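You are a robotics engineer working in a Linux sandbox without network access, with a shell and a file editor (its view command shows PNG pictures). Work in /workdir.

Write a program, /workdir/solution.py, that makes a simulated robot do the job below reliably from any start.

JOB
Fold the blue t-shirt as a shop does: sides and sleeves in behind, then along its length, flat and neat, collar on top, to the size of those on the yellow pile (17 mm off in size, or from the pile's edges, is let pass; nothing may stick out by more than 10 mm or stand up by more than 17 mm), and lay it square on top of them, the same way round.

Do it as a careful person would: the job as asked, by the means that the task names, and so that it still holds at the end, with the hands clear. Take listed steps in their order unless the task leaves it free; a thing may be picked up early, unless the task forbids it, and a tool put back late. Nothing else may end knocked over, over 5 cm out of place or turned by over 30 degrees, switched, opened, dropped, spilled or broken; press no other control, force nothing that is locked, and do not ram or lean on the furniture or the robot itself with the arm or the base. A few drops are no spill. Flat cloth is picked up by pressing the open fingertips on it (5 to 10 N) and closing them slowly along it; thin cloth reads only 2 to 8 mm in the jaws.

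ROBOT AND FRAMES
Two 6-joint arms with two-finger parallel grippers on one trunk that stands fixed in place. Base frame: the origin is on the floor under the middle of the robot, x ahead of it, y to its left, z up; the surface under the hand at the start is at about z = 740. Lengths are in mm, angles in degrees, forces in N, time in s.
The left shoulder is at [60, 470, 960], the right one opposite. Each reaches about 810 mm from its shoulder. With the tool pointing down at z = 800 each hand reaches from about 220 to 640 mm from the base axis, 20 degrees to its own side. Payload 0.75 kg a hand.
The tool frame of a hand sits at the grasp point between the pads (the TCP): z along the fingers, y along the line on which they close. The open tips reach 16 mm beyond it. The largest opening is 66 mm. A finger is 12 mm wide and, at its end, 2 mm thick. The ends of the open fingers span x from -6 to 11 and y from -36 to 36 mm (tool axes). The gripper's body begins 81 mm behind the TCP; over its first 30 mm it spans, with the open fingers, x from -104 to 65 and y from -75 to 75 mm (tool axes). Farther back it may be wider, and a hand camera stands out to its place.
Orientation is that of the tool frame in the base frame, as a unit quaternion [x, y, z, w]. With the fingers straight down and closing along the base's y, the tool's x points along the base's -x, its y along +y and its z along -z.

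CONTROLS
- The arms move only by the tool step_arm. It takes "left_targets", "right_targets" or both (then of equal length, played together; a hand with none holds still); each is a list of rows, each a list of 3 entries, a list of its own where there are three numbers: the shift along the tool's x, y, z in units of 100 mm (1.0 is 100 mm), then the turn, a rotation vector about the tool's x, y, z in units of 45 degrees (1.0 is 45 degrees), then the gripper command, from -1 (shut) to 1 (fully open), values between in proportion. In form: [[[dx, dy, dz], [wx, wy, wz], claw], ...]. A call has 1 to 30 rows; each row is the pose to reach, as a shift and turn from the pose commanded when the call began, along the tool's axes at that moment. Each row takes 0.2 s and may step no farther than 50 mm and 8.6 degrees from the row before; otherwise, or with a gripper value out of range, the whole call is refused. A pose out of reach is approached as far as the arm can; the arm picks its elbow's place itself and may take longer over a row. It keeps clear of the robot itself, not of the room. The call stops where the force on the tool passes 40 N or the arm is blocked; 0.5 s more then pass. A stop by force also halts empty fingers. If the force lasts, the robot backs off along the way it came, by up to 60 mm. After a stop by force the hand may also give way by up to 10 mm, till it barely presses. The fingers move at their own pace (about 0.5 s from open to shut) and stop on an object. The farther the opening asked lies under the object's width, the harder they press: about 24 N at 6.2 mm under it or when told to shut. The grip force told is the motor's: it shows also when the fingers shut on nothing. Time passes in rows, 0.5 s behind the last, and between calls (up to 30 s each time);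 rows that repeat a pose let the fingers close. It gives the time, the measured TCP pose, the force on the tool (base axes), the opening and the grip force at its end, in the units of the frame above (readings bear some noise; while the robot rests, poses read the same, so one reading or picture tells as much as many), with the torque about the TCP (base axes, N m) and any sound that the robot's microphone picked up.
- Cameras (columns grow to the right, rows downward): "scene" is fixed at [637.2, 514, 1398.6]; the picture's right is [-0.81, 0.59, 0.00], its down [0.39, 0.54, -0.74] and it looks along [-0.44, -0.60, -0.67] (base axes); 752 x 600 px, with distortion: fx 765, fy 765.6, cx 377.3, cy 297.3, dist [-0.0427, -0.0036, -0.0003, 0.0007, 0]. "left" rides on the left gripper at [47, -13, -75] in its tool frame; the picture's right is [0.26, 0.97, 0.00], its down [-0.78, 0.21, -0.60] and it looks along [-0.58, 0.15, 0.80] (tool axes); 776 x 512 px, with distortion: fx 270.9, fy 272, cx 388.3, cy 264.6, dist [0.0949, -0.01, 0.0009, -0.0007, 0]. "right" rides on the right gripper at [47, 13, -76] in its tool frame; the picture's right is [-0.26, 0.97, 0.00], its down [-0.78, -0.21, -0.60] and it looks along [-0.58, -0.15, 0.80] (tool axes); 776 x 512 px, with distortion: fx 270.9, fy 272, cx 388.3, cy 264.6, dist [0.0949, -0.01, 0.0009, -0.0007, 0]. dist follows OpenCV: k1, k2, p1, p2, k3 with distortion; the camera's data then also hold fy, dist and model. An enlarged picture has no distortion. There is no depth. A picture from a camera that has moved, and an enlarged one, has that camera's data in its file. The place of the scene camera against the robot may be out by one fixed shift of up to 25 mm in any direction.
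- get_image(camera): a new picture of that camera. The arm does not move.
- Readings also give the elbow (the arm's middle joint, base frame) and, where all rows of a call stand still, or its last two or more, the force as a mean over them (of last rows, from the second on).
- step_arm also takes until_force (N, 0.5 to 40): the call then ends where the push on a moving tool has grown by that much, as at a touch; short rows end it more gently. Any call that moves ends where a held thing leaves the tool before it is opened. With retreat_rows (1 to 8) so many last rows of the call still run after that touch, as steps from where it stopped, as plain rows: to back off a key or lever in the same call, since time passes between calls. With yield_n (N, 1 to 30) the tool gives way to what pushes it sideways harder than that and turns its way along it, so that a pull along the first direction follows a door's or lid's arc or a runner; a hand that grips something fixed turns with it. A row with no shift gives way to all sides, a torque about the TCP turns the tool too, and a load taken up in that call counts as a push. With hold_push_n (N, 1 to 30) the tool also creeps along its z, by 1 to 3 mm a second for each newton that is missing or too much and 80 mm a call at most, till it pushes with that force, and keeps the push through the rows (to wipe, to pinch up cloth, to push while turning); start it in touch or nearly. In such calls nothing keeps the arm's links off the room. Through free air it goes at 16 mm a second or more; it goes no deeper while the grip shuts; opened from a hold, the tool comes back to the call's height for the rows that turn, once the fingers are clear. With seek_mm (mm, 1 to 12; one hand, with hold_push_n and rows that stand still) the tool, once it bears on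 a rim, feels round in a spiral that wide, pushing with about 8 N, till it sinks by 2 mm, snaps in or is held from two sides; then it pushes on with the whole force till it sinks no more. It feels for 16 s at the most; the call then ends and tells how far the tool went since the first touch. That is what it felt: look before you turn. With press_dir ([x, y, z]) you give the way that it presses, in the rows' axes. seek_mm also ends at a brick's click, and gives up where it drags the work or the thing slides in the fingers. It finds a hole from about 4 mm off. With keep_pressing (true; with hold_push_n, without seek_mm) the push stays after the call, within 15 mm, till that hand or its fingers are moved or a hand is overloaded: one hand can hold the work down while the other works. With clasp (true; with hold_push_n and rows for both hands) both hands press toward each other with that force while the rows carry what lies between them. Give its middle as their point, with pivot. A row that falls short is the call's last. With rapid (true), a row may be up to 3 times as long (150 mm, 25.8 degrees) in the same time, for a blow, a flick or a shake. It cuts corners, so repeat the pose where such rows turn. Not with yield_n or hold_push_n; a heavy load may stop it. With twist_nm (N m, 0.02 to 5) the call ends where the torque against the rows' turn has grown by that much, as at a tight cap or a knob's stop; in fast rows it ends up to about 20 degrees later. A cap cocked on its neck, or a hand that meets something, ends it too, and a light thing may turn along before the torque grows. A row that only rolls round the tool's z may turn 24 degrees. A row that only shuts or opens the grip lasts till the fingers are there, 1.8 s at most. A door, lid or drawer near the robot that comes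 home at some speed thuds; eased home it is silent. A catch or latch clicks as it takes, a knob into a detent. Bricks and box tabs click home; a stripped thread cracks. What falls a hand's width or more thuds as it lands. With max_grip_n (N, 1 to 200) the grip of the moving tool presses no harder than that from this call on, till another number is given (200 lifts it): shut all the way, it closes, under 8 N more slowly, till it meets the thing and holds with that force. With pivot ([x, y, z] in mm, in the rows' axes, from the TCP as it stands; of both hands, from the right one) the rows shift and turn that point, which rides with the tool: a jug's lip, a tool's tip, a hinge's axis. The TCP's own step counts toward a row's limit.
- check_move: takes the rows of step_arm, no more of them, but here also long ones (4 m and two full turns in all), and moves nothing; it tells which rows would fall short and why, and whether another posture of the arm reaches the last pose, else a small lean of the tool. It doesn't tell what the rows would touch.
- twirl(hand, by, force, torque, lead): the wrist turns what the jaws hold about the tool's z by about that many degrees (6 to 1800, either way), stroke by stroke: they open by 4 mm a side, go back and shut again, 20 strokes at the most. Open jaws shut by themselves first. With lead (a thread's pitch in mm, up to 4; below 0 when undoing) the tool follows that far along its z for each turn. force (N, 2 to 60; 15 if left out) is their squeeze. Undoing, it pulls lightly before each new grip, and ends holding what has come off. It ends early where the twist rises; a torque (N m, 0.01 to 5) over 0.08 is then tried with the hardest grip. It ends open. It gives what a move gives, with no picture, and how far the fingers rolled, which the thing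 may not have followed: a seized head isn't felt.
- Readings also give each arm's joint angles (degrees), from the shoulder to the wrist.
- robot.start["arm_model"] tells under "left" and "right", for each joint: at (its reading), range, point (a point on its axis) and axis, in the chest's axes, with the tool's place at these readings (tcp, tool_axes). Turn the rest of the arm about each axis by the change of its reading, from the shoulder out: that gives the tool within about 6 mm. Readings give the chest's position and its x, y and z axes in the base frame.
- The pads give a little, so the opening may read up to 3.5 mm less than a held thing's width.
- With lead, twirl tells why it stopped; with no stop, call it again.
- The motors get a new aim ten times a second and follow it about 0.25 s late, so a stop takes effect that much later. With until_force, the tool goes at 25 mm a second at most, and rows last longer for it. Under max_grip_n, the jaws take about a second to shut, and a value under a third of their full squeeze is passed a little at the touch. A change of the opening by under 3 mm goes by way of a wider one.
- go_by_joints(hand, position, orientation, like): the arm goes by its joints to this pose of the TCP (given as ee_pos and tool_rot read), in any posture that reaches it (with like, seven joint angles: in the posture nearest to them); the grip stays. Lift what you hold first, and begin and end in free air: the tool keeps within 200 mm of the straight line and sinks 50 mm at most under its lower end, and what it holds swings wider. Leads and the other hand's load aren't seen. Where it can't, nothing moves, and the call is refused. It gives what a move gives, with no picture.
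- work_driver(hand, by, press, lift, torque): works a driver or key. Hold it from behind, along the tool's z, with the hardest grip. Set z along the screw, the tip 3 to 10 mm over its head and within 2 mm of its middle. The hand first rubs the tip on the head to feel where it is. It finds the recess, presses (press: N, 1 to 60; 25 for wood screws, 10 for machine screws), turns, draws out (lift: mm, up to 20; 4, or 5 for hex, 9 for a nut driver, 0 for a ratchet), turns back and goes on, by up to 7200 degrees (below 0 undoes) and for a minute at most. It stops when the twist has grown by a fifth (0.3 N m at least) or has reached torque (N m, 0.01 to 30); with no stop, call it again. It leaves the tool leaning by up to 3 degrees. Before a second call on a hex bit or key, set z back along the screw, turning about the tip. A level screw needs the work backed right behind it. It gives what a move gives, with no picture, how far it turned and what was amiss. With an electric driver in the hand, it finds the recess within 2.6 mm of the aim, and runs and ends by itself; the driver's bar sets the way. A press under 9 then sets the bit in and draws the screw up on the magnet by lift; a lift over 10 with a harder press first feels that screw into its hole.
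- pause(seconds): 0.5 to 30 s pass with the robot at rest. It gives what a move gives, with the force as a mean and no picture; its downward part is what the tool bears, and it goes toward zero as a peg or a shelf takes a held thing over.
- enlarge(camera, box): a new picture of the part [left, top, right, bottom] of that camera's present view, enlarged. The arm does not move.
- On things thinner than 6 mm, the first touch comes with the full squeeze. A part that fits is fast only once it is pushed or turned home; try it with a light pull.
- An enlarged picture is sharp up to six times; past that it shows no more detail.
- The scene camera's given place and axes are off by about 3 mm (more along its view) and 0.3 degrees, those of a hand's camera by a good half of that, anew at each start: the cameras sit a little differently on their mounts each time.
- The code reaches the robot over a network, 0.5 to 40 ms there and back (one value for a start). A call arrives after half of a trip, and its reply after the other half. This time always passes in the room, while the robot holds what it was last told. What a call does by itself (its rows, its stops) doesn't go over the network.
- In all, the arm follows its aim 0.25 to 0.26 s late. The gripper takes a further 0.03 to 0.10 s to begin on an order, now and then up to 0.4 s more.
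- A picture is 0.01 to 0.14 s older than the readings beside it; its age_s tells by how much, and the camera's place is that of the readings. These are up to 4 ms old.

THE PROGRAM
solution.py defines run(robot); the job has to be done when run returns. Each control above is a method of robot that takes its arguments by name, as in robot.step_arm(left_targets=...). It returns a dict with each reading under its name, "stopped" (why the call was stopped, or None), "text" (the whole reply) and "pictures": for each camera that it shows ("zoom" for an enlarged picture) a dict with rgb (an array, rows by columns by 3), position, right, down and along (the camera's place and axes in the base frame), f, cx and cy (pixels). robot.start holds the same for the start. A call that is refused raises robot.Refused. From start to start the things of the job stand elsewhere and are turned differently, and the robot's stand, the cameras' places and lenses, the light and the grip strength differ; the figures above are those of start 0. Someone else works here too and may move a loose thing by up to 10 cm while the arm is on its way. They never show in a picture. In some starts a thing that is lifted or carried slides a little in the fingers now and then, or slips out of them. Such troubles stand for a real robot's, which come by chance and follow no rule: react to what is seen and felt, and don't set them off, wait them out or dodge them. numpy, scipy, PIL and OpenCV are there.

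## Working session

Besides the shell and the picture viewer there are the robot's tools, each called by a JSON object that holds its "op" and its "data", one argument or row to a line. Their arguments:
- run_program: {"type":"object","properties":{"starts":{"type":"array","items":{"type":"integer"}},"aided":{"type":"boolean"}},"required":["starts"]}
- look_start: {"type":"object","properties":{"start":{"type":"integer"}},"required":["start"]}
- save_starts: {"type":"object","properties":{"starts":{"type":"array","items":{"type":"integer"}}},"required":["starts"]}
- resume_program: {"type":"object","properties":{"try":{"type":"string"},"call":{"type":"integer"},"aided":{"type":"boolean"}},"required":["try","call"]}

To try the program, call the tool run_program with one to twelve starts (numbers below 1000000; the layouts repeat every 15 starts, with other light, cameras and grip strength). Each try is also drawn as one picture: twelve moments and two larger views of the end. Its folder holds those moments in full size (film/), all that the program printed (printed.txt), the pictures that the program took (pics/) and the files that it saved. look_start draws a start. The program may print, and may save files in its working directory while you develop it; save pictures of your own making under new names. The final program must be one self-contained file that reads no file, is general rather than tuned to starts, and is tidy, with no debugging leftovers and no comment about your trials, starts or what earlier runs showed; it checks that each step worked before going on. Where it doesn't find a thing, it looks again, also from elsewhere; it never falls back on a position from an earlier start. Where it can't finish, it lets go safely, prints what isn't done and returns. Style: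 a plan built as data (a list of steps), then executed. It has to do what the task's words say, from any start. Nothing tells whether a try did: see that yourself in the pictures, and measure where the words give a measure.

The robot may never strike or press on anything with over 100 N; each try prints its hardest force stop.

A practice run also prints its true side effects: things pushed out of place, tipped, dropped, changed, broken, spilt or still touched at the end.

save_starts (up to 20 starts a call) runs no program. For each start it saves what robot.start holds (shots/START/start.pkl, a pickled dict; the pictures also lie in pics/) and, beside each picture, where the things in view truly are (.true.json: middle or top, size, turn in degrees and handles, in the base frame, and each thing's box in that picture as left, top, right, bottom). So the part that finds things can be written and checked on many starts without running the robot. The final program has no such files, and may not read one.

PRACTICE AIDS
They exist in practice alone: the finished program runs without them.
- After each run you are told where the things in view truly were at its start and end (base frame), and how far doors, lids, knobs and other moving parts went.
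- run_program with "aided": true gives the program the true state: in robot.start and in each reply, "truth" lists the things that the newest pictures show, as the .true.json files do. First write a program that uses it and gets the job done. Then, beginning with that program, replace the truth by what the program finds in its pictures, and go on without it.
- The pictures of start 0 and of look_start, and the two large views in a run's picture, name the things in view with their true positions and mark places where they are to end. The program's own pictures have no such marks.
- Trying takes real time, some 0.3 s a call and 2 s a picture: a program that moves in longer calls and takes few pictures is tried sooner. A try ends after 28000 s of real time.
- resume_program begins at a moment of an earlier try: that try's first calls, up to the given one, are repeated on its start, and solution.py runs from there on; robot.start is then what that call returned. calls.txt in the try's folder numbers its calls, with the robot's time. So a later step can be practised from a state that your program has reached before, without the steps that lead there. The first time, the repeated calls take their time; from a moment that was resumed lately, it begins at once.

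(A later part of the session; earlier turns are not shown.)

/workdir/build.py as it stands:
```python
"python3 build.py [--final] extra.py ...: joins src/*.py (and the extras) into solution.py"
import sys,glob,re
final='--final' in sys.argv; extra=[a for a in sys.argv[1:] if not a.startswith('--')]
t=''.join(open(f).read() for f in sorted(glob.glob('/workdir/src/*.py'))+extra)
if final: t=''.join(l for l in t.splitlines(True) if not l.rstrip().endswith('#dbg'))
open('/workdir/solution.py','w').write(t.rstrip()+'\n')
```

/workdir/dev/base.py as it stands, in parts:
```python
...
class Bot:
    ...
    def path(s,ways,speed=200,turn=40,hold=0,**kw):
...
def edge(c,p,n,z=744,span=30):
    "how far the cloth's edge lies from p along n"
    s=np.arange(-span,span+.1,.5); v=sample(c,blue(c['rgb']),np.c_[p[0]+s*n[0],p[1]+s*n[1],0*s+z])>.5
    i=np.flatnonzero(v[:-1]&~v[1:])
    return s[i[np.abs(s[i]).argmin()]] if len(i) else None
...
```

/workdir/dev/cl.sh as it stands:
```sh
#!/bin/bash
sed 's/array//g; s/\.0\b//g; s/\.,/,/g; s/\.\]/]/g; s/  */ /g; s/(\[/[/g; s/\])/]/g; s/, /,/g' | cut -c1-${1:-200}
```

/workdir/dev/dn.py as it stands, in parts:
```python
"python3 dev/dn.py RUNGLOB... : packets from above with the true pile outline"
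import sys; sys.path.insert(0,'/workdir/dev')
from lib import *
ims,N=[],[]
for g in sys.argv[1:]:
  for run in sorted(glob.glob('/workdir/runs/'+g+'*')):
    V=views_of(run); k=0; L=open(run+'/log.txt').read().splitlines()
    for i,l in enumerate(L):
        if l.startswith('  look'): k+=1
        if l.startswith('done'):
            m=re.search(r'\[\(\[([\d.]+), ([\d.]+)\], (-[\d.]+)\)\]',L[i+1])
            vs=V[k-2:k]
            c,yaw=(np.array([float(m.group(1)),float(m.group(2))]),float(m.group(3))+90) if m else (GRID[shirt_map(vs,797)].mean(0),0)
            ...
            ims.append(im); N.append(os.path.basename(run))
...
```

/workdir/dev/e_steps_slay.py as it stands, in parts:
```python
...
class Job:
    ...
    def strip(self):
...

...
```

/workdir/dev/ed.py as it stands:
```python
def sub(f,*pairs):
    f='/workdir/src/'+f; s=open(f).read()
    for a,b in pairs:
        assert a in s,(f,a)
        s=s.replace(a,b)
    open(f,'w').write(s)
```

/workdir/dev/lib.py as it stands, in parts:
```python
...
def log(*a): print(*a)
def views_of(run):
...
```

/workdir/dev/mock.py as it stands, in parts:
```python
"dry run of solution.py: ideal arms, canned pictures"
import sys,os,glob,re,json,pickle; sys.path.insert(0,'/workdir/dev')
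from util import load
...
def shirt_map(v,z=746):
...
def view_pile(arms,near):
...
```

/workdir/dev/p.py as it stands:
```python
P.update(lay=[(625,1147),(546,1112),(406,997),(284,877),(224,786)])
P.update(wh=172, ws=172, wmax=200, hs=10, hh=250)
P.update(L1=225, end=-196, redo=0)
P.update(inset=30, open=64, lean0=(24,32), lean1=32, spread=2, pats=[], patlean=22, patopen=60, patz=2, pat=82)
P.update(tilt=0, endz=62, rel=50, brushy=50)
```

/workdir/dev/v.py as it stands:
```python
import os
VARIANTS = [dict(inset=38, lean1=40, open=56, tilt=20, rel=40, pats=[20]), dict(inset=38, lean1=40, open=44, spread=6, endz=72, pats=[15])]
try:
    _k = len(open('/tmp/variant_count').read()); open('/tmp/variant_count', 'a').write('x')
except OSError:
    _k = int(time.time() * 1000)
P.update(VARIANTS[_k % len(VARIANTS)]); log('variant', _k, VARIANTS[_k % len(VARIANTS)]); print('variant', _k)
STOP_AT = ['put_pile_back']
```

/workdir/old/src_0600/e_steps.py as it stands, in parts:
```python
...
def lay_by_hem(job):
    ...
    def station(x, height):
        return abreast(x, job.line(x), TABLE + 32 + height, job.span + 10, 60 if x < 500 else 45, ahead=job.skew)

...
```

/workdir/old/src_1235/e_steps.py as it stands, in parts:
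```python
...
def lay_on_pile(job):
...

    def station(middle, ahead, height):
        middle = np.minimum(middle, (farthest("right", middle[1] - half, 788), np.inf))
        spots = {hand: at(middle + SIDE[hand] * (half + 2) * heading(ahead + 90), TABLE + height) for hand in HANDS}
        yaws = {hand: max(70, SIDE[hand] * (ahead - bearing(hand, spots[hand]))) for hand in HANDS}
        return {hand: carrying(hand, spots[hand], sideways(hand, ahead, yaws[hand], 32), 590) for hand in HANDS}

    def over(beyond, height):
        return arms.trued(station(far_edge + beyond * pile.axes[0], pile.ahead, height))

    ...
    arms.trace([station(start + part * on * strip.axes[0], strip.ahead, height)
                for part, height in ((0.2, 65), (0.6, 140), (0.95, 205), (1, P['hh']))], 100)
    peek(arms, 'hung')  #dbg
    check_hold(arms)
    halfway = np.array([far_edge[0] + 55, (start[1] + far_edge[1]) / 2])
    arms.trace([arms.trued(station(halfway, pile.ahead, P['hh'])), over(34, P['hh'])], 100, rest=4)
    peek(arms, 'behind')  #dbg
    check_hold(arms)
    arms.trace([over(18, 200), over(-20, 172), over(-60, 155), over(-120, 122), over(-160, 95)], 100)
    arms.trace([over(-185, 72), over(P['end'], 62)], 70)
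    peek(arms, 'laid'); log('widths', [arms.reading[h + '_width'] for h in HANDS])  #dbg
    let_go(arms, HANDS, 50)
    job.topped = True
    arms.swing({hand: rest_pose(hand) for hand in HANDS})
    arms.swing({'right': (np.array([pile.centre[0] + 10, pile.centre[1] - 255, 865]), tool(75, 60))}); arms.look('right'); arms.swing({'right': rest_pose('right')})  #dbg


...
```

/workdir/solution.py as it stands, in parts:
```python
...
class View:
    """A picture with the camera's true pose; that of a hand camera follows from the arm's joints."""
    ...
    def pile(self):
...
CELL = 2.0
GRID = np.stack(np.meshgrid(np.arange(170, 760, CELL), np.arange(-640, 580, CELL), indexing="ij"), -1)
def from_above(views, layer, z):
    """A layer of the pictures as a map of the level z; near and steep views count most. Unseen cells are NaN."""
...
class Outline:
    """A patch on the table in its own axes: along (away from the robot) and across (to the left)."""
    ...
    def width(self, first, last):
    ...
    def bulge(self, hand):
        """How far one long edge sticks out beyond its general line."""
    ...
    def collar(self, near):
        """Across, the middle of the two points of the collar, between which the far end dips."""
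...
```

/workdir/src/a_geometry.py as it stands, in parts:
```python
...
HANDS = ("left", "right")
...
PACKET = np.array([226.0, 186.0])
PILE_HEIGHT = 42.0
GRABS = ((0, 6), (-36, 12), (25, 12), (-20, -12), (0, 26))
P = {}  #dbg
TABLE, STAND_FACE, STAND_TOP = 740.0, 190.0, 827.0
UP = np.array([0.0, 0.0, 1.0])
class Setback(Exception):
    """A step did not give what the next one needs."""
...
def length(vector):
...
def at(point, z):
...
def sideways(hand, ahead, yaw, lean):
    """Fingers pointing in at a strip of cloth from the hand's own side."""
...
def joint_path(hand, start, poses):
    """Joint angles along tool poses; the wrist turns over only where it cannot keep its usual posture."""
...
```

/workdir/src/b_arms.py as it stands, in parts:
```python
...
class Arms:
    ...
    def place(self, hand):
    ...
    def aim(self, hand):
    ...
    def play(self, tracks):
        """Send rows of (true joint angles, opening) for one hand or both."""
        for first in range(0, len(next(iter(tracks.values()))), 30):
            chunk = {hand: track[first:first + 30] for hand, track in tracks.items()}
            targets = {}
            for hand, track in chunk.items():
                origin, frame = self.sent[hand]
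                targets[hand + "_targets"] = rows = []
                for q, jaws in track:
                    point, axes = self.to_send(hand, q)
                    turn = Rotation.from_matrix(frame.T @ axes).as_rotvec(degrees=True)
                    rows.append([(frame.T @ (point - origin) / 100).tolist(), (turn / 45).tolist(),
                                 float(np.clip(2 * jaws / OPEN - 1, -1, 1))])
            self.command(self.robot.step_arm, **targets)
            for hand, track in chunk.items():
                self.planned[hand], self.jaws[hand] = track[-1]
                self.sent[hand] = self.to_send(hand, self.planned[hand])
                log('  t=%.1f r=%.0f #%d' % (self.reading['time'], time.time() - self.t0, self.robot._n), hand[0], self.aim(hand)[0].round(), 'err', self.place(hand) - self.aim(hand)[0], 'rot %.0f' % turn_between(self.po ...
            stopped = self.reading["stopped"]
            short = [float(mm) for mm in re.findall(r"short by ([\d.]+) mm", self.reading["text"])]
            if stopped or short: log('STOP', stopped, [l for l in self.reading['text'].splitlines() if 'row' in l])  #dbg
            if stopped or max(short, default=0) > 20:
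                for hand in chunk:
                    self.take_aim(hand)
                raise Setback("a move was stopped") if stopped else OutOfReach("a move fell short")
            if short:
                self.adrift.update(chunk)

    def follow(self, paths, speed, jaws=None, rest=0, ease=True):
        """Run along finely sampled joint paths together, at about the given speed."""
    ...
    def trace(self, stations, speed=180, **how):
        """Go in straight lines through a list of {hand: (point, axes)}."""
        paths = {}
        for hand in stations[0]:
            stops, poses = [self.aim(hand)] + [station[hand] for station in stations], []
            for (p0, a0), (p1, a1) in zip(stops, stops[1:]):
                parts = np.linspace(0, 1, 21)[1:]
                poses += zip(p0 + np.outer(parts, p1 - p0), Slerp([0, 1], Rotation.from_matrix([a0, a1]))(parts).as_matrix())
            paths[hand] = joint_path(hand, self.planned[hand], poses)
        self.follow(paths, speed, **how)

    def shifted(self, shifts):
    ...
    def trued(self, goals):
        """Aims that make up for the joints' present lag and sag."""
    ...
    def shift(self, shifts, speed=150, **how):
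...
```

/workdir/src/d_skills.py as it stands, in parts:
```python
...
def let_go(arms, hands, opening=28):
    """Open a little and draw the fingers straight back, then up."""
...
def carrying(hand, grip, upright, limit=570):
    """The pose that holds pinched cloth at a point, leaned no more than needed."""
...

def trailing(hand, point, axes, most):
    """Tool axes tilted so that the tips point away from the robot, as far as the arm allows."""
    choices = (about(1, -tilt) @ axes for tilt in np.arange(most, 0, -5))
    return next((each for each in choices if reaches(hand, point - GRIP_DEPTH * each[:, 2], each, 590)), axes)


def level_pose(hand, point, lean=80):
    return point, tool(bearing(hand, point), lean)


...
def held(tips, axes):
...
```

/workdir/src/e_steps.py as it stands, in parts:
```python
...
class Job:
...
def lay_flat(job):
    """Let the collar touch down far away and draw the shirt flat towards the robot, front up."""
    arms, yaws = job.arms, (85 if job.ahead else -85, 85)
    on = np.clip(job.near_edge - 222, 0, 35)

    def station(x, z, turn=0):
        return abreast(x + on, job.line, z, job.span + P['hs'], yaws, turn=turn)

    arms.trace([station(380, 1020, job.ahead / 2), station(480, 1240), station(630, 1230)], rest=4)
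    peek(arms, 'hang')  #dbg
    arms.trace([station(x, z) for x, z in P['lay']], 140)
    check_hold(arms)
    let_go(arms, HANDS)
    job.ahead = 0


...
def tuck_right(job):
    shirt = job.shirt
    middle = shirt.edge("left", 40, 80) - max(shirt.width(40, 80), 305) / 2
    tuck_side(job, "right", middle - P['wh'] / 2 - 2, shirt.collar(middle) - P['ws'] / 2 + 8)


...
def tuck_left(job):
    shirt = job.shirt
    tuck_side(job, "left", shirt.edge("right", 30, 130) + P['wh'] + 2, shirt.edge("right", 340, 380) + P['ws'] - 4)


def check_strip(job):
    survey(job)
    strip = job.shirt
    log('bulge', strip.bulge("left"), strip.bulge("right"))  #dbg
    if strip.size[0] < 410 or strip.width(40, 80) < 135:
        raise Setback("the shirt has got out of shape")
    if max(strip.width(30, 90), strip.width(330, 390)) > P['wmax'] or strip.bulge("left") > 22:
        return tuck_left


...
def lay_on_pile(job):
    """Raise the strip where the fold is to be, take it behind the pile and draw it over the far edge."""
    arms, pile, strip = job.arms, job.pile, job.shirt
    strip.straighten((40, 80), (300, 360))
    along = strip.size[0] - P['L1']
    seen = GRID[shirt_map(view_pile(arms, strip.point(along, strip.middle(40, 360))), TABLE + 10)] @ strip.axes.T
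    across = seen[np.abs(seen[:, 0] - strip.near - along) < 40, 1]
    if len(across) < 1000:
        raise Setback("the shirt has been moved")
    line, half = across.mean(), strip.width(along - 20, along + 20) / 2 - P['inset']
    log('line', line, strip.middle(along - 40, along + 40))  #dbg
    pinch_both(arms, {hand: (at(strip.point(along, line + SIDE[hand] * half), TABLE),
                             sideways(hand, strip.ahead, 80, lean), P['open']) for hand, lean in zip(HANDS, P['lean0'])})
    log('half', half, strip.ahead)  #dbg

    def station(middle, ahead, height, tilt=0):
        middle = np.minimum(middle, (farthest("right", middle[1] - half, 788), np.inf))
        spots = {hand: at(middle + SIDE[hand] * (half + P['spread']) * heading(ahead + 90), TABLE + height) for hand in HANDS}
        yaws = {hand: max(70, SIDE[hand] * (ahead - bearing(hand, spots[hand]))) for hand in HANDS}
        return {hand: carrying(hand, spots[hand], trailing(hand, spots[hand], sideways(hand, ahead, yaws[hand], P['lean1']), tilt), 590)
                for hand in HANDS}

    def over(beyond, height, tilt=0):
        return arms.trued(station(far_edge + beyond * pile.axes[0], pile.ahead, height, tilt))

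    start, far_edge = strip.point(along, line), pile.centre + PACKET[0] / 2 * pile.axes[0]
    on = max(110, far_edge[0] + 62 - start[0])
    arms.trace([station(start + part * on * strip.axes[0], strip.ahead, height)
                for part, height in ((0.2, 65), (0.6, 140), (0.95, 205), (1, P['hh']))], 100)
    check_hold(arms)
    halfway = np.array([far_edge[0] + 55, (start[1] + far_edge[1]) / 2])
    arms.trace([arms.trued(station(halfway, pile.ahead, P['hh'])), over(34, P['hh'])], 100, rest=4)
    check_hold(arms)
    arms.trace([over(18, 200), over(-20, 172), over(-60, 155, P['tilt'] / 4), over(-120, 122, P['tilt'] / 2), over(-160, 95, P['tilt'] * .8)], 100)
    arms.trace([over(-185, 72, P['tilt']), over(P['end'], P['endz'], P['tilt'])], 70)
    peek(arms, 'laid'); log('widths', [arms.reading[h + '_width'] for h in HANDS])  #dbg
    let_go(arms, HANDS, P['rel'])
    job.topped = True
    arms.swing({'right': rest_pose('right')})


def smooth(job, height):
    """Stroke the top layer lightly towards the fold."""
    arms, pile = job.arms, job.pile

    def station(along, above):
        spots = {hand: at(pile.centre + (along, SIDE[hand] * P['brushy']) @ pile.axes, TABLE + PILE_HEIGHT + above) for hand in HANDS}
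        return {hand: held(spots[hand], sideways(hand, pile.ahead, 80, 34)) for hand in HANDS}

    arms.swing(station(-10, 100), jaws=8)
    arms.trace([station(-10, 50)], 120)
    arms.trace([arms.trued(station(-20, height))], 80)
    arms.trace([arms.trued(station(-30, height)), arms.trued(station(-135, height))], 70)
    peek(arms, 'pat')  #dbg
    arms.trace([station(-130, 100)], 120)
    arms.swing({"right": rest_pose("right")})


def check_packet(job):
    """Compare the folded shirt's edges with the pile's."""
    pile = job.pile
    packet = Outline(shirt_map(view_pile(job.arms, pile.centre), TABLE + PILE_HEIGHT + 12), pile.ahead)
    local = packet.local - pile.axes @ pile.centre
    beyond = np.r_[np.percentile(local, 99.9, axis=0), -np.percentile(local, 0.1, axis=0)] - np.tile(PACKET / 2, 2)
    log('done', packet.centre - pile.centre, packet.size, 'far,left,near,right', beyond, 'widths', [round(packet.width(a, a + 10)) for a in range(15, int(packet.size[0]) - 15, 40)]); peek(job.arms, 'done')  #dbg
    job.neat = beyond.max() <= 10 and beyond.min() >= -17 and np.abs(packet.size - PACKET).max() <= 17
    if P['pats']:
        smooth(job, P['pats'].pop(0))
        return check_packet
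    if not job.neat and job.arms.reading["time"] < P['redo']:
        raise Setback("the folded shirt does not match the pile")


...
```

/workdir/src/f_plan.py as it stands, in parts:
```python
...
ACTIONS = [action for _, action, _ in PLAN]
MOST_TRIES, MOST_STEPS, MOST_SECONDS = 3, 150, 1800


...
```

View /workdir/view/a.png

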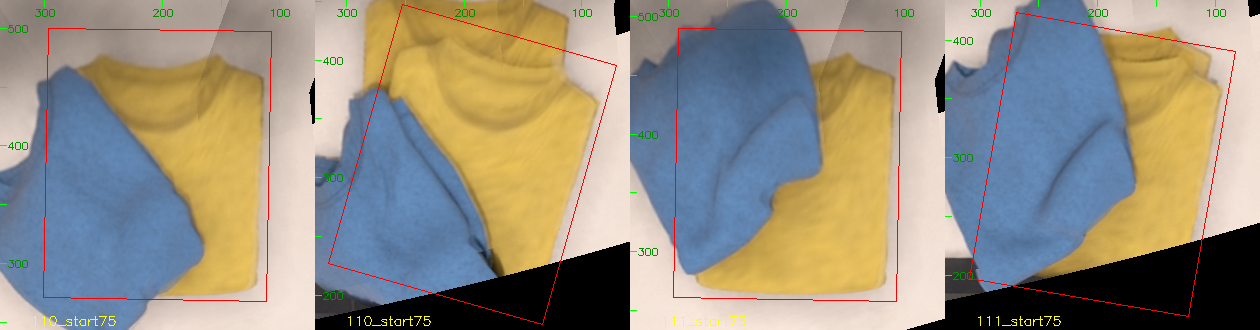

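```bash
cd /workdir && grep -v '  look\|  truth' runs/111_start75/log.txt | sed -n 18,36p | dev/cl.sh 190; echo; grep -v '  look\|  truth' runs/109_start75/log.txt | sed -n 18,32p | dev/cl.sh 190;  echo; grep -v '  look\|  truth' runs/108_start75/log.txt | sed -n 18,32p | dev/cl.sh 190; grep -v '  look\|  truth' runs/111_start75/log.txt | grep -B8 'peek pat' | dev/cl.sh 150
```

```text
half 46.9 1.9
 t=353.2 r=76 #13 l [556. 71. 999] err [ -4.6 -1.8 -14.5] rot 2 w 7.8 F [-7.8,5.3,-1.6] q [-32. 37. 55. -27. 57. 45]
 t=353.2 r=76 #13 r [560. -49. 999] err [ -5.1 2.3 -15.5] rot 2 w 5.3 F [-10,-5.9,-1.9] q [ 33. 43. 44. 27. 63. -45]
 t=357.9 r=98 #14 l [ 535. 266. 1014] err [ 0.4 -3.5 -16.8] rot 2 w 7.8 F [7.8,-2.5,-0.3] q [-11. 17. 85. -39. 61. 73]
 t=357.9 r=98 #14 r [ 533. 138. 1005] err [ -1.4 -1.5 -22.8] rot 3 w 5 F [-5.8,-6.4,2.3] q [ 48. 58. 47. -43. -23. 28]
 t=360.1 r=108 #15 l [335. 268. 860] err [159.9 0.7 77.5] rot 8 w 7.7 F [5.7,-1.8,-0.6] q [-18. 3. 146. -93. 32. 137]
 t=360.1 r=108 #15 r [338. 145. 867] err [157.7 -6.1 47.2] rot 33 w 5 F [0.6,0,-2.9] q [ 65. 48. 61. 7. 32. -10]
STOP None ["right hand out of reach,approached as far as the arm can: row 7 (row 7: the arm can't take that pose from this posture; short by 3 mm and 3 degrees)"]
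 t=363.9 r=134 #16 l [140. 263. 744] err [180.7 10.7 111.7] rot 7 w 7.8 F [5,-1.3,-1.5] q [ -57. 36. 169. -165. 65. 165]
 t=363.9 r=134 #16 r [143. 150. 774] err [254. 59.5 43.5] rot 37 w 5 F [-2.8,-3.8,7.6] q [ 86. 49. 79. -38. 16. 49]
STOP None ['right hand out of reach,approached as far as the arm can: row 16 (row 16: joint 2 at its end (1 is at the shoulder); short by 5 mm and 0 degrees)']
peek laid [[323,265,842],[406,222,813]] [[[451,337,742],[510,275,759],[454,304,783],[454,295,794]],[498,309,757],852] [[381,208],-90)]
widths [7.8,5]
 t=365.1 r=143 #18 l [140. 263. 746] err [176.4 9.4 109.9] rot 7 w 49.7 F [2.8,-0.6,-2.1] q [ -57. 35. 170. -165. 64. 165]
 t=365.1 r=143 #18 r [143. 150. 776] err [254. 59.7 41.5] rot 37 w 49.8 F [1.5,1,3.1] q [ 86. 49. 79. -38. 16. 49]
 t=367.3 r=152 #19 l [138. 275. 849] err [177.6 0.6 105.1] rot 8 w 49.7 F [-0.2,0.6,-4] q [ -54. -24. 173. -114. 17. 109]
 t=367.3 r=152 #19 r [139. 139. 879] err [202.2 23.1 -7.8] rot 35 w 49.8 F [2.4,7.6,-4] q [ 86. 36. 82. -24. 26. 34]
 t=372 r=155 #21 r [ 330. -300. 1100] err [ 1. 4.6 -7.3] rot 1 w 49.8 F [3.3,3,2.8] q [32. -7. 91. 0. 97. 32]
===== check_packet call 21 t 372

half 38.9 1.9
 t=348.5 r=46 #13 l [556. 60. 998] err [ -4.9 -1.4 -23. ] rot 3 w 4.5 F [-4.3,2,-2.7] q [-31. 34. 65. -41. 45. 57]
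 t=348.5 r=46 #13 r [559. -39. 998] err [ -4.8 2.1 -16.7] rot 2 w 6.2 F [-9.1,-5.3,-2.9] q [ 32. 39. 56. 40. 50. -57]
 t=352.6 r=61 #14 l [ 528. 255. 1021] err [ 0.5 -1.3 -17.1] rot 2 w 4.5 F [6.7,-1.6,-0.2] q [-10. 15. 92. -53. 57. 84]
 t=352.6 r=61 #14 r [ 527. 150. 1006] err [ 2.4 -2.8 -22.2] rot 3 w 6.2 F [-5.3,-7.3,3.1] q [ 49. 60. 42. 128. 23. -141]
peek behind [[533,242,993],[536,162,984]] [[[506,262,783],[550,201,791],[504,235,854],[544,221,863]],[582,224,804],1009] [[384,204],-91)]
 t=357.4 r=84 #16 l [335. 255. 860] err [ 0.8 1.8 -4.3] rot 1 w 4.5 F [4.8,-0.5,-2.3] q [ -18. 6. 145. -100. 38. 142]
 t=357.4 r=84 #16 r [333. 157. 865] err [ 2.2 -6.2 -30.4] rot 3 w 6.2 F [4.7,9.2,-2.2] q [ 65. 47. 68. 13. 15. -16]
 t=359.3 r=94 #17 l [299. 252. 814] err [4.7 0.9 0.8] rot 1 w 4.6 F [3.1,0.2,5.2] q [ -22. 15. 152. -122. 42. 165]
 t=359.3 r=94 #17 r [298. 161. 840] err [ 5.2 -7.1 -22.3] rot 2 w 6.2 F [3.6,5.4,-1.5] q [69. 47. 73. 4. 10. -4]
peek laid [[308,241,805],[307,165,807]] [[[487,280,786],[468,168,794],[418,240,786],[424,198,794]],[486,197,784],825] [[384,204],-91)]
widths [4.6,6.2]
 t=360.6 r=101 #19 l [299. 252. 816] err [-1.2 0.3 -3.3] rot 1 w 50.1 F [-0.6,-1.2,1.3] q [ -22. 14. 152. -121. 42. 164]
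 t=360.6 r=101 #19 r [298. 161. 842] err [ 1.4 -7. -26. ] rot 2 w 50.1 F [0.7,4.8,-2.3] q [69. 47. 73. 4. 10. -4]
 t=362.4 r=106 #20 l [281. 302. 901] err [-3.3 -0. -6.3] rot 1 w 50.1 F [1.5,-0.7,-1.9] q [ -8. -14. 156. -81. 43. 127]

half 38.9 1.9
 t=352.6 r=73 #13 l [ 557. 58. 1000] err [ -4. -2. -15.1] rot 2 w 6.9 F [-10.3,6.9,-3.3] q [-34. 44. 41. -19. 67. 37]
 t=352.6 r=73 #13 r [559. -37. 999] err [ -4.3 2. -33.4] rot 3 w 6.6 F [5.3,4.6,-1] q [ 35. 44. 43. 22. 61. -43]
 t=357 r=93 #14 l [ 528. 253. 1015] err [ -0.2 -3.7 -16.3] rot 2 w 6.9 F [7.6,-2.5,1.1] q [-15. 18. 80. -28. 65. 63]
 t=357 r=93 #14 r [ 525. 150. 1023] err [ -2.7 1.1 -23.8] rot 3 w 6.6 F [-5.1,-7.7,1.7] q [ 50. 57. 44. -41. -19. 26]
peek behind [[531,242,985],[530,166,999]] [[[512,275,786],[534,183,814],[513,233,878],[554,211,882]],[580,165,822],1022] [[384,204],-91)]
 t=361.7 r=114 #16 l [337. 255. 862] err [-0.2 2. -5.5] rot 1 w 6.9 F [3.6,-1.1,-2] q [-26. 2. 137. -54. 27. 90]
 t=361.7 r=114 #16 r [340. 156. 869] err [ 1.5 -4.4 -14. ] rot 1 w 6.6 F [-1.7,-4.5,1.1] q [65. 56. 41. 3. 51. -6]
 t=363.7 r=123 #17 l [300. 250. 817] err [ 2. 0.9 -0.6] rot 0 w 6.9 F [0.6,0.5,1.9] q [ -30. 7. 149. -109. 22. 145]
 t=363.7 r=123 #17 r [299. 161. 826] err [ 8.9 -6.5 -16.1] rot 1 w 6.7 F [4.8,7.9,2] q [69. 56. 51. 1. 42. -1]
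peek laid [[306,242,804],[311,163,796]] [[[472,305,786],[468,143,790],[405,259,787],[419,197,795]],[483,201,783],830] [[384,204],-91)]
widths [6.9,6.7]
 t=365 r=130 #19 l [300. 250. 819] err [-0.2 2. -4.5] rot 1 w 49.8 F [1.8,-0.7,-2.1] q [ -30. 7. 149. -107. 22. 144]
 t=365 r=130 #19 r [299. 161. 828] err [ -0.1 -4.6 -20.8] rot 1 w 49.7 F [4.5,10.2,0.7] q [69. 56. 51. 1. 42. -1]
 t=366.9 r=136 #20 l [296. 259. 923] err [ -6. 1.1 -11.2] rot 2 w 49.8 F [-0.5,-0.2,-3.6] q [-28. -16. 144. -48. 30. 81]
 t=381.4 r=162 #28 l [374. 263. 895] err [-1.9 0. -2.5] rot 1 w 9.5 F [1.1,-1.3,1.5] q [-18. 4. 126. -47. 42. 95]
 t=381.4 r=162 #28 r [374. 145. 895] err [ -0. -5. -18] rot 2 w 7.7 F [-5.3,-9.5,-0.5] q [ 60. 58. 34. 13. 57. -25]
 t=383 r=163 #29 l [374. 263. 845] err [-0.7 -0.4 -2.4] rot 1 w 9.5 F [1.8,-0.7,2.4] q [-18. 12. 129. -57. 36. 108]
 t=383 r=163 #29 r [374. 145. 845] err [ 0.8 -3.6 -9.9] rot 1 w 7.7 F [0.2,0.2,2.3] q [ 60. 60. 40. 15. 49. -27]
 t=385.1 r=170 #30 l [365. 263. 813] err [ 0.8 2.8 -2.2] rot 1 w 8.5 F [1.5,0.5,2.2] q [-19. 16. 131. -66. 32. 119]
 t=385.1 r=170 #30 r [364. 149. 820] err [ 2.4 -5.2 -10.4] rot 1 w 7.7 F [0.9,0.9,1] q [ 61. 61. 43. 15. 45. -27]
 t=387.8 r=191 #31 l [249. 260. 812] err [ 2.7 1.8 -3.5] rot 1 w 8.3 F [3.7,-1.4,-0.8] q [-31. 4. 153. -92. 25. 136]
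 t=387.8 r=191 #31 r [247. 150. 821] err [ 11. -8.1 -21.5] rot 2 w 7.8 F [4.2,6.3,-1.3] q [ 72. 49. 66. 9. 32. -14]
peek pat [[253,253,796],[260,151,786]] [[[373,330,742],[427,250,768],[367,286,781],[367,277,792]],[416,287,758],822] [[294,196],-100)]
```

```bash
cd /workdir && cat > /tmp/e5.py <<'E'
import sys,re; sys.path.insert(0,'/workdir/dev')
from ed import sub
s=open('/workdir/src/e_steps.py').read()
sub('e_steps.py',(s[s.index('def smooth'):s.index('def check_packet')],''),
("""    if P['pats']:
        smooth(job, P['pats'].pop(0))
        return check_packet
""",""),
("def station(middle, ahead, height, tilt=0):","def station(middle, ahead, height):"),
("""        return {hand: carrying(hand, spots[hand], trailing(hand, spots[hand], sideways(hand, ahead, yaws[hand], P['lean1']), tilt), 590)
                for hand in HANDS}""","        return {hand: carrying(hand, spots[hand], sideways(hand, ahead, yaws[hand], P['lean1']), 590) for hand in HANDS}"),
("""    def over(beyond, height, tilt=0):
        return arms.trued(station(far_edge + beyond * pile.axes[0], pile.ahead, height, tilt))""","""    def over(beyond, height):
        return arms.trued(station(far_edge + beyond * pile.axes[0], pile.ahead, height))"""),
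("over(-60, 155, P['tilt'] / 4), over(-120, 122, P['tilt'] / 2), over(-160, 95, P['tilt'] * .8)], 100)","over(-60, 155), over(-120, 122), over(-160, 95)], 100)"),
("over(-185, 72, P['tilt']), over(P['end'], P['endz'], P['tilt'])], 70)","over(-185, P['endz'] + 10), over(P['end'], P['endz'])], 70)"),
("    let_go(arms, HANDS, P['rel'])\n","""    arms.shift({hand: UP for hand in HANDS}, jaws=15, ease=False)
    arms.shift({hand: at(-P['back'] * pile.axes[0], P['backz']) for hand in HANDS}, 40, jaws=P['rel'], ease=False)
    arms.shift({hand: at(-10 * pile.axes[0], 85) for hand in HANDS})
"""),
)
s=open('/workdir/src/d_skills.py').read()
sub('d_skills.py',(s[s.index('def trailing'):s.index('def level_pose')],''))
sub('b_arms.py',('''            if stopped or max(short, default=0) > 20:
''','''            behind = max(length(self.place(hand) - self.aim(hand)[0]) for hand in chunk)
            if stopped or short and (max(short) > 20 or behind > 45):
'''),
('''        """Go in straight lines through a list of {hand: (point, axes)}."""
        paths = {}
''','''        """Go in straight lines through a list of {hand: (point, axes)}; where that is cut short, go on from there."""
        for _ in range(2):
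            try:
                return self.follow(self.lines(stations), speed, **how)
            except OutOfReach:
                away = [sum(length(point - self.place(hand)) for hand, (point, _) in each.items()) for each in stations]
                stations = stations[min(np.argmin(away) + 1, len(stations) - 1):]
        self.follow(self.lines(stations), speed, **how)

    def lines(self, stations):
        paths = {}
'''),
('''            paths[hand] = joint_path(hand, self.planned[hand], poses)
        self.follow(paths, speed, **how)
''','''            paths[hand] = joint_path(hand, self.planned[hand], poses)
        return paths
'''))
E
python3 /tmp/e5.py; echo "P.update(back=24, backz=5, rel=46)" >> dev/p.py;  sed -i "s/^VARIANTS = .*/VARIANTS = [dict(inset=40), dict(inset=40, open=48, spread=6, back=34, backz=0, rel=40, lean1=40)]/" dev/v.py; : > /tmp/variant_count; python3 build.py dev/p.py dev/x3.py; python3 dev/mock.py | grep -i 'unreach\|too long\|SETB\|Trace\|Error'; python3 dev/resume.py 107_start75 230 - dev/p.py dev/v.py; grep -h STOP runs/10[1-7]*/log.txt | sed 's/row [0-9]*//g; s/[0-9.]* degrees//' | cut -c1-170 | sort | uniq -c | sort -rn | head -20
```

```text
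resume 107_start75 call ['227', '228', '229'] lay_on_pile
     16 STOP None ["left hand out of reach, approached as far as the arm can:  (: the arm would meet the robot's body; short by 4.0 mm and )"]
      3 STOP stopped in  (right hand): the held thing left the tool; the commanded pose is now the measured one ['stopped in  (right hand): the held thing left the tool; the comm
      2 STOP stopped in  (left hand): the held thing left the tool; the commanded pose is now the measured one ['stopped in  (left hand): the held thing left the tool; the comman
      2 STOP None ["left hand out of reach, approached as far as the arm can:  (: the arm would meet the robot's body; short by 6.0 mm and )"]
      1 STOP None ['right hand out of reach, approached as far as the arm can:  (: the arm would meet the other arm; short by 6.0 mm and )']
      1 STOP None ['right hand out of reach, approached as far as the arm can:  (: the arm would meet the other arm; short by 3.0 mm and )']
      1 STOP None ['right hand out of reach, approached as far as the arm can:  (: the arm would meet the other arm; short by 25.0 mm and )']
      1 STOP None ['right hand out of reach, approached as far as the arm can:  (: the arm would meet the other arm; short by 15.0 mm and )']
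      1 STOP None ['left hand out of reach, approached as far as the arm can:  (: the arm would meet the other arm; short by 20.0 mm and )', 'right hand out of reach, approached 
      1 STOP None ["right hand out of reach, approached as far as the arm can:  (: the arm can't take that pose from this posture; short by 34.0 mm and )"]
      1 STOP None ["left hand out of reach, approached as far as the arm can:  (: the arm would meet the robot's body; short by 8.0 mm and )"]
      1 STOP None ["left hand out of reach, approached as far as the arm can:  (: the arm can't take that pose from this posture; short by 5.0 mm and )"]
      1 STOP None ["left hand out of reach, approached as far as the arm can:  (: the arm can't take that pose from this posture; short by 40.0 mm and )"]
      1 STOP None ["left hand out of reach, approached as far as the arm can:  (: the arm can't take that pose from this posture; short by 19.0 mm and )"]
```

{"op": "resume_program", "data": {
  "try": "107_start75",
  "call": 229,
  "aided": true
}}

```text
start 75: the program ran to its end; ended at 372 s after 25 calls; force stops 0; side effects: tee pile was pushed out of place; picture: runs/112_start75/film.png
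truly, at the start (base frame, mm): blue t-shirt middle [482.0, 110.0, 768.0], its own corners (two of the hem, then the upper outer ends) [[515.0, 40.0, 742.0], [440.0, 100.0, 741.0], [560.0, 149.0, 741.0], [531.0, 112.0, 776.0]], the middle of its top edge [524.0, 123.0, 769.0], 22% lying open; folded yellow t-shirt middle [415.0, 335.0, 771.0], turned -86.0 degrees; folded yellow t-shirt middle [428.0, 342.0, 750.0], turned -89.0 degrees
truly, at the end (base frame, mm): blue t-shirt middle [372.0, 203.0, 796.0], its own corners (two of the hem, then the upper outer ends) [[466.0, 297.0, 794.0], [472.0, 161.0, 789.0], [406.0, 231.0, 788.0], [428.0, 186.0, 801.0]], the middle of its top edge [482.0, 188.0, 783.0], 27% lying open; folded yellow t-shirt middle [384.0, 204.0, 771.0], turned -91.0 degrees; folded yellow t-shirt middle [394.0, 204.0, 750.0], turned -93.0 degrees; brown carton left bottom flap middle [305.0, -405.0, 749.0], turned to 0.0 degrees (shut 90.0, open 0.0); brown carton left wall middle [395.0, -405.0, 749.0], turned to 2.0 degrees (shut 90.0, open 0.0); brown carton front bottom flap middle [301.0, -440.0, 742.0], turned to 0.0 degrees (shut 90.0, open 0.0); brown carton middle [395.0, -440.0, 742.0], turned -90.0 degrees; brown carton left top flap middle [485.0, -405.0, 749.0], turned to 0.0 degrees (shut 90.0, open 0.0); brown carton front top flap middle [489.0, -440.0, 742.0], turned to 0.0 degrees (shut 90.0, open 0.0); red tape gun middle [589.0, -256.0, 769.0], turned 10.0 degrees
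truly, parts that move: brown carton left bottom flap turns from 90 (shut) to 0 (open) degrees: 0 at the start, 0 to 0 on the way, 0 at the end; brown carton left wall turns from 90 (shut) to 0 (open) degrees: 2 at the start, 2 to 2 on the way, 2 at the end; brown carton front bottom flap turns from 90 (shut) to 0 (open) degrees: 0 at the start, 0 to 0 on the way, 0 at the end; brown carton left top flap turns from 90 (shut) to 0 (open) degrees: 0 at the start, 0 to 0 on the way, 0 at the end; brown carton front top flap turns from 90 (shut) to 0 (open) degrees: 0 at the start, 0 to 0 on the way, 0 at the end
variant 0
```

{"op": "resume_program", "data": {
  "try": "107_start75",
  "call": 229,
  "aided": true
}}

```text
start 75: the program ran to its end; ended at 373 s after 25 calls; force stops 0; side effects: tee pile was pushed out of place; picture: runs/113_start75/film.png
truly, at the start (base frame, mm): blue t-shirt middle [482.0, 110.0, 768.0], its own corners (two of the hem, then the upper outer ends) [[515.0, 40.0, 742.0], [440.0, 100.0, 741.0], [560.0, 149.0, 741.0], [531.0, 112.0, 776.0]], the middle of its top edge [524.0, 123.0, 769.0], 22% lying open; folded yellow t-shirt middle [415.0, 335.0, 771.0], turned -86.0 degrees; folded yellow t-shirt middle [428.0, 342.0, 750.0], turned -89.0 degrees
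truly, at the end (base frame, mm): blue t-shirt middle [377.0, 208.0, 794.0], its own corners (two of the hem, then the upper outer ends) [[484.0, 291.0, 787.0], [486.0, 150.0, 790.0], [420.0, 230.0, 786.0], [425.0, 206.0, 795.0]], the middle of its top edge [484.0, 196.0, 789.0], 28% lying open; folded yellow t-shirt middle [384.0, 204.0, 771.0], turned -91.0 degrees; folded yellow t-shirt middle [394.0, 204.0, 750.0], turned -93.0 degrees; brown carton left bottom flap middle [305.0, -405.0, 749.0], turned to 0.0 degrees (shut 90.0, open 0.0); brown carton left wall middle [395.0, -405.0, 749.0], turned to 2.0 degrees (shut 90.0, open 0.0); brown carton front bottom flap middle [301.0, -440.0, 742.0], turned to 0.0 degrees (shut 90.0, open 0.0); brown carton middle [395.0, -440.0, 742.0], turned -90.0 degrees; brown carton left top flap middle [485.0, -405.0, 749.0], turned to 0.0 degrees (shut 90.0, open 0.0); brown carton front top flap middle [489.0, -440.0, 742.0], turned to 0.0 degrees (shut 90.0, open 0.0); red tape gun middle [589.0, -256.0, 769.0], turned 10.0 degrees
truly, parts that move: brown carton left bottom flap turns from 90 (shut) to 0 (open) degrees: 0 at the start, 0 to 0 on the way, 0 at the end; brown carton left wall turns from 90 (shut) to 0 (open) degrees: 2 at the start, 2 to 2 on the way, 2 at the end; brown carton front bottom flap turns from 90 (shut) to 0 (open) degrees: 0 at the start, 0 to 0 on the way, 0 at the end; brown carton left top flap turns from 90 (shut) to 0 (open) degrees: 0 at the start, 0 to 0 on the way, 0 at the end; brown carton front top flap turns from 90 (shut) to 0 (open) degrees: 0 at the start, 0 to 0 on the way, 0 at the end
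variant 1
```

```bash
cd /workdir; for r in runs/112* runs/113*; do grep -h '^variant\|^done\|^peek [bdlp]\|^half\|SETB\|^widths\|STOP' $r/log.txt | dev/cl.sh 230; done; python3 dev/dn.py 107_start75 112 113
```

```text
variant 0 {'inset': 40}
widths [6.2,6]
half 44.9 1.9
peek laid [[306,249,804],[314,154,797]] [[[464,300,796],[474,164,789],[406,232,788],[430,187,802]],[484,191,783],828] [[384,204],-91)]
widths [6.2,6]
done [-3. 4] [220. 202] far,left,near,right [-11. 9. -1. 1.9] widths [170,178,186,192,196]
peek done [[ 312,241,1056],[ 331,-298,1078]] [[[466,297,794],[472,161,789],[406,231,788],[428,186,801]],[482,188,783],816] [[384,204],-91)]
variant 1 {'inset': 40,'open': 48,'spread': 6,'back': 34,'backz': 0,'rel': 40,'lean1': 40}
widths [6.4,5.9]
half 44.9 1.9
peek laid [[308,253,804],[308,152,801]] [[[484,291,787],[487,150,789],[421,231,786],[434,205,795]],[494,194,783],819] [[384,204],-91)]
widths [6.4,4.9]
done [3. 8] [228. 194] far,left,near,right [-1. 11. -3. -5] widths [170,176,184,188,190]
peek done [[ 312,241,1056],[ 328,-298,1078]] [[[484,291,787],[486,150,790],[420,230,786],[425,206,795]],[484,196,789],815] [[384,204],-91)]
```

View /workdir/view/a.png

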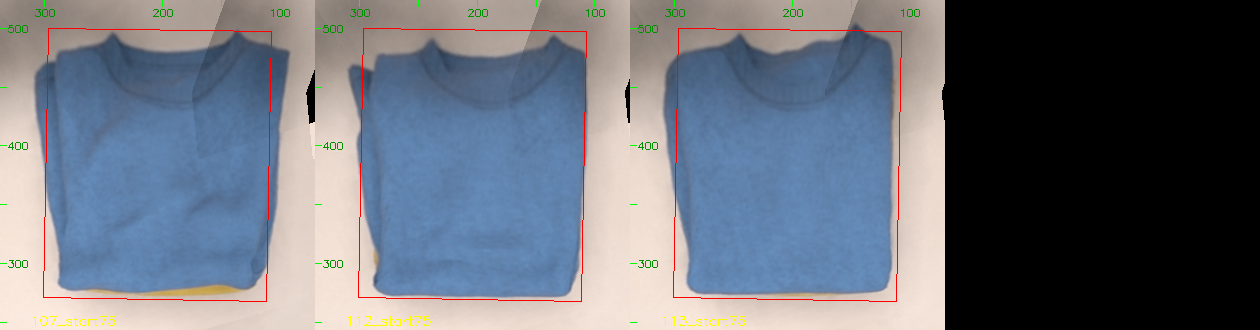

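```bash
cd /workdir && python3 - <<'E'
import sys; sys.path.insert(0,'/workdir/dev')
from lib import *
for run in ['105_start58','106_start63','106_start65','106_start73','107_start75','107_start81','107_start88','109_start75','111_start75','112_start75','113_start75']:
    V=views_of('runs/'+run); k=0; L=open('runs/'+run+'/log.txt').read().splitlines()
    for i,l in enumerate(L):
        if l.startswith('  look'): k+=1
        if l.startswith('done'):
            vs=V[k-2:k]; m=shirt_map(vs,794); y=ndimage.binary_opening(from_above(vs,View.yellow,782)>.5)
            d=ndimage.distance_transform_edt(~m)*CELL
            pm=re.search(r'([\d.]+)\] \[\(\[([\d.]+), ([\d.]+)\], (-[\d.]+)',L[i+1]); o=Outline(m,float(pm.group(4))+90)
            c=np.array([float(pm.group(2)),float(pm.group(3))]); loc=o.local-o.axes@c
            b=np.r_[np.percentile(loc,99.9,axis=0),-np.percentile(loc,.1,axis=0)]-[114.5,94.5,114.5,94.5]
            print(run,'yellow',y.sum()*4,'far',np.percentile(d[y],98).round() if y.any() else 0,'true beyond',b.round(),'mine',re.search(r'right (\[.*?\])',l).group(1),'bulge',round(o.bulge('left')),round(o.bulge('right')),'fill %.2f'%(m.sum()*4/o.size.prod()),'top',pm.group(1)); break
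E
grep -h '^pile\|^peek pile' runs/107_*/log.txt | sed 's/peek pile.*\] \[(/   true /' | dev/cl.sh 80 | paste - - | head -40
```

```text
105_start58 yellow 2704 far 437.0 true beyond [ 1. -9. -6.  6.] mine [ 3.6 -3.1 -7.6  2.2] bulge 3 4 fill 0.81 top 824.0
106_start63 yellow 856 far 488.0 true beyond [-12.  -1.  -1.  13.] mine [-7.6 -1.  -2.  15. ] bulge 2 2 fill 0.84 top 819.0
106_start65 yellow 1304 far 16.0 true beyond [  4.   3. -13.  27.] mine [  5.   6. -11.  26.] bulge 5 10 fill 0.81 top 821.0
106_start73 yellow 2328 far 18.0 true beyond [ -5. -29.  -5.  18.] mine [ -1.5 -19.8  -6.3  10.2] bulge 2 8 fill 0.86 top 823.0
107_start75 yellow 108 far 8.0 true beyond [-5.  9. -8. 12.] mine [-7.  9. -5. 15.] bulge 2 3 fill 0.84 top 814.0
107_start81 yellow 1164 far 14.0 true beyond [ 12.  32. -18.   0.] mine [  9.  26. -13.  10.] bulge 6 2 fill 0.81 top 823.0
107_start88 yellow 1000 far 16.0 true beyond [ -6. -12.   5.  23.] mine [-1.1 -1.1  3.2 14.8] bulge 10 2 fill 0.82 top 824.0
109_start75 yellow 992 far 15.0 true beyond [-1.  9. -8. -7.] mine [-3.  9. -3. -5.] bulge 3 3 fill 0.80 top 820.0
111_start75 yellow 17876 far 96.0 true beyond [ 24.  59. -25. -70.] mine [ 13.7  55.  -13.  -63. ] bulge 21 30 fill 0.62 top 830.0
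112_start75 yellow 0 far 0 true beyond [-9.  9. -4. -0.] mine [-11.    9.   -1.    1.9] bulge 2 2 fill 0.85 top 816.0
113_start75 yellow 0 far 0 true beyond [ 1. 10. -6. -7.] mine [-1. 11. -3. -5.] bulge 4 2 fill 0.85 top 815.0
pile ([416.7,336.2],3.5,[223.3,182. ])	 true [415,335],-86)]
pile ([416.5,336. ],4,[223. ,183.3])	 true [415,335],-86)]
pile ([416.7,336.6],3.4,[223.5,182.5])	 true [415,335],-86)]
pile ([386.1,342.3],1.5,[223.4,181.9])	 true [384,341],-88)]
pile ([386,204],0,[222,182])	 true [384,204],-91)]
pile ([391,336],0,[228,214])	 true [386,332],-88)]
pile ([414,328],0,[234,218])	 true [414,328],-91)]
pile ([523.3,154.7],10.6,[222.3,184.7])	 true [524,155],-79)]
pile ([409,187],0,[236,188])	 true [402,185],-86)]
pile ([408.3,279.1],1.4,[235.9,189.2])	 true [401,275],-86)]
pile ([471.2,272.2],-12,[224.5,184.4])	 true [469,265],-102)]
pile ([471,272],-11.7,[224.4,183.9])	 true [469,265],-102)]
pile ([393.9,263.4],-5.8,[224.8,183.9])	 true [390,257],-97)]
pile ([394,206],0,[222,182])	 true [390,198],-90)]
pile ([395,205],0,[224,184])	 true [390,197],-90)]
pile ([394,205],0,[222,184])	 true [390,197],-90)]
pile ([404,289],0,[246,224])	 true [389,266],-88)]
pile ([404,287],0,[246,220])	 true [389,266],-88)]
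pile ([475,288],0,[248,218])	 true [463,267],-88)]
pile ([386.3,101.6],-1.1,[219.4,182. ])	 true [384,95],-91)]
pile ([391.2,220.8],1.3,[221.4,182.8])	 true [389,213],-88)]
pile ([391.1,220.1],1.6,[221.1,183.5])	 true [389,213],-88)]
pile ([390.8,219.6],2.3,[220.7,183.5])	 true [389,213],-88)]
pile ([390.7,219.5],2.3,[220.8,183.2])	 true [389,213],-88)]
pile ([424.4,98.6],9.4,[223.9,184.5])	 true [426,100],-81)]
pile ([444.5,205.5],1.1,[223.1,184.2])	 true [446,206],-89)]
pile ([445,207],0,[224,184])	 true [446,206],-89)]
pile ([474.3,218.3],-6,[224.9,185.4])	 true [476,224],-97)]
pile ([462,284],0,[226,190])	 true [463,289],-88)]
pile ([460.9,281.2],2,[225.3,190.4])	 true [463,289],-88)]
pile ([382.7,282.5],2.5,[225. ,190.8])	 true [386,290],-86)]
pile ([383.3,178.6],-1.1,[225.5,188.3])	 true [387,188],-91)]
pile ([382.2,199.8],2.2,[242.7,207.1])	 true [385,216],-86)]
pile ([382.5,199. ],3.3,[240.9,207.2])	 true [385,216],-86)]
pile ([382.5,199.1],3.3,[240.9,206.7])	 true [385,216],-86)]
pile ([466.2,187.6],2.1,[246.5,207.2])	 true [467,203],-88)]
```

```bash
cd /workdir && cat > /tmp/e6.py <<'E'
import sys,re; sys.path.insert(0,'/workdir/dev')
from ed import sub
s=open('/workdir/src/e_steps.py').read()
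sub('a_geometry.py',("PILE_HEIGHT = 42.0\n","PILE_HEIGHT = 42.0\nHEM_WIDTH, SHOULDER_WIDTH = 154.0, 180.0\n"),("P = {}  #dbg\n",""),
("TABLE, STAND_FACE","MOST_TRIES, MOST_STEPS, MOST_SECONDS = 3, 200, 2400\nTABLE, STAND_FACE"))
sub('f_plan.py',("MOST_TRIES, MOST_STEPS, MOST_SECONDS = 3, 150, 1800\n",""))
sub('e_steps.py',("job.span + P['hs']","job.span + 10"),
("for x, z in P['lay']], 140)","for x, z in ((625, 1147), (546, 1112), (406, 997), (284, 877), (224, 786))], 140)"),
("middle - P['wh'] / 2 - 2, shirt.collar(middle) - P['ws'] / 2 + 8)","middle - HEM_WIDTH / 2 - 2, shirt.collar(middle) - SHOULDER_WIDTH / 2 + 8)"),
("""shirt.edge("right", 30, 130) + P['wh'] + 2, shirt.edge("right", 340, 380) + P['ws'] - 4)""","""shirt.edge("right", 30, 130) + HEM_WIDTH + 2, shirt.edge("right", 340, 380) + SHOULDER_WIDTH - 4)"""),
("""    if max(strip.width(30, 90), strip.width(330, 390)) > P['wmax'] or strip.bulge("left") > 22:""","""    if strip.width(30, 90) > 190 or strip.width(330, 390) > 198 or strip.bulge("left") > 22:"""),
("strip.size[0] - P['L1']","strip.size[0] - 225"),
("""    line, half = across.mean(), strip.width(along - 20, along + 20) / 2 - P['inset']
""","""    # The ends widen as they hang, and the more so the nearer to its edges the strip is held.
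    inset = np.clip(40 + 0.6 * (max(strip.width(30, 90), strip.width(330, 390)) - 174), 30, 45)
    line, half = across.mean(), strip.width(along - 20, along + 20) / 2 - inset
"""),
("""P['open']) for hand, lean in zip(HANDS, P['lean0'])})""","""48) for hand, lean in zip(HANDS, (24, 32))})"""),
("(half + P['spread'])","(half + 6)"),("P['lean1']","40"),
("(1, P['hh'])","(1, 250)"),("pile.ahead, P['hh'])), over(34, P['hh'])","pile.ahead, 250)), over(34, 250)"),
("over(-185, P['endz'] + 10), over(P['end'], P['endz'])","over(-185, 72), over(-196, 62)"),
("at(-P['back'] * pile.axes[0], P['backz'])","at(-34 * pile.axes[0], 0)"),("jaws=P['rel']","jaws=40"),
("""    packet = Outline(shirt_map(view_pile(job.arms, pile.centre), TABLE + PILE_HEIGHT + 12), pile.ahead)
""","""    views = view_pile(job.arms, pile.centre)
    packet = Outline(shirt_map(views, TABLE + PILE_HEIGHT + 14), pile.ahead)
    bare = (from_above(views, View.yellow, TABLE + PILE_HEIGHT) > 0.5) & (np.linalg.norm(GRID - pile.centre, axis=-1) < 220)
"""),
("""    job.neat = beyond.max() <= 10 and beyond.min() >= -17 and np.abs(packet.size - PACKET).max() <= 17
    if not job.neat and job.arms.reading["time"] < P['redo']:""","""    job.neat = (-17 <= beyond.min() and beyond.max() <= 11 and np.abs(packet.size - PACKET).max() <= 16
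                and max(map(packet.bulge, HANDS)) <= 10 and bare.sum() * CELL ** 2 < 5000)
    log('neat', job.neat, bare.sum() * 4, *map(packet.bulge, HANDS))  #dbg
    if 'FORCE' in globals(): return FORCE(job)  #dbg
    if not job.neat and job.arms.reading["time"] < MOST_SECONDS - 500:"""),
)
E
python3 /tmp/e6.py; grep -n "P\[" src/*.py; cat > dev/x3.py <<'E'
SETBACKS = 5
T_MAX = dict(lay_by_diagonal=340, take_diagonal=640, pick_up=600, take_hem=430, tuck_right=470, tuck_left=500)
def FORCE(job):
    if job.pile_home[1] > 330: raise Setback("forced")
E
sed -i "s/^if 'P' in globals.*/FORCE=lambda j:None/" dev/mock.py; sed -i 's/^Outline.bulge=.*/&\n_cs=check_strip\ndef _c2(job): _cs(job)\n_c2.__name__="check_strip"; i=ACTIONS.index(check_strip); ACTIONS[i]=_c2/' dev/mock.py; python3 build.py dev/x3.py; python3 dev/mock.py | tail -22
```

```text
===== check_strip call 97 t 204.0
flat 199.0 [444. 202.] collar -41.9 1060.0 left [74, 80, 81, 80, 80, 78, 82, 80] right [-116, -102, -104, -102, -100, -96, -92, -88]
bulge 0 0
===== draw_pile_near call 99 t 207.2
pile (array([394. , 284.8]), 0.0, array([220., 182.]))
pushed left [ 0.  -0.5 -0.9] 66.0 [394. 285. 753.] [394. 285.]
pile (array([394., 189.]), -12.3, array([220.6, 182.3]))
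===== lay_on_pile call 110 t 231.7
line -22.3 -22.0
pinch miss {'left': array([-0., -0.,  4.]), 'right': array([-0., -0.,  4.])}
widths [5, 5]
half 47.0 1.5
widths [5, 5]
===== check_packet call 125 t 264.6
done [3.1 1.3] [242.8 215.8] far,left,near,right [ 5.7 14.   1.  10.5] widths [84, 184, 193, 200, 206, 98]
neat False 84 0 0
===== put_pile_back call 127 t 270.2
pushed left [ 0.   0.2 -1. ] 66.0 [394.  164.8 753. ] [394.  164.8]
pile (array([394. , 260.8]), -12.2, array([209.1, 178.4]))
===== end call 135 t 288.8
Not done: the folded shirt lies on the pile, but does not match its edges.
288.8999999999999 135
```

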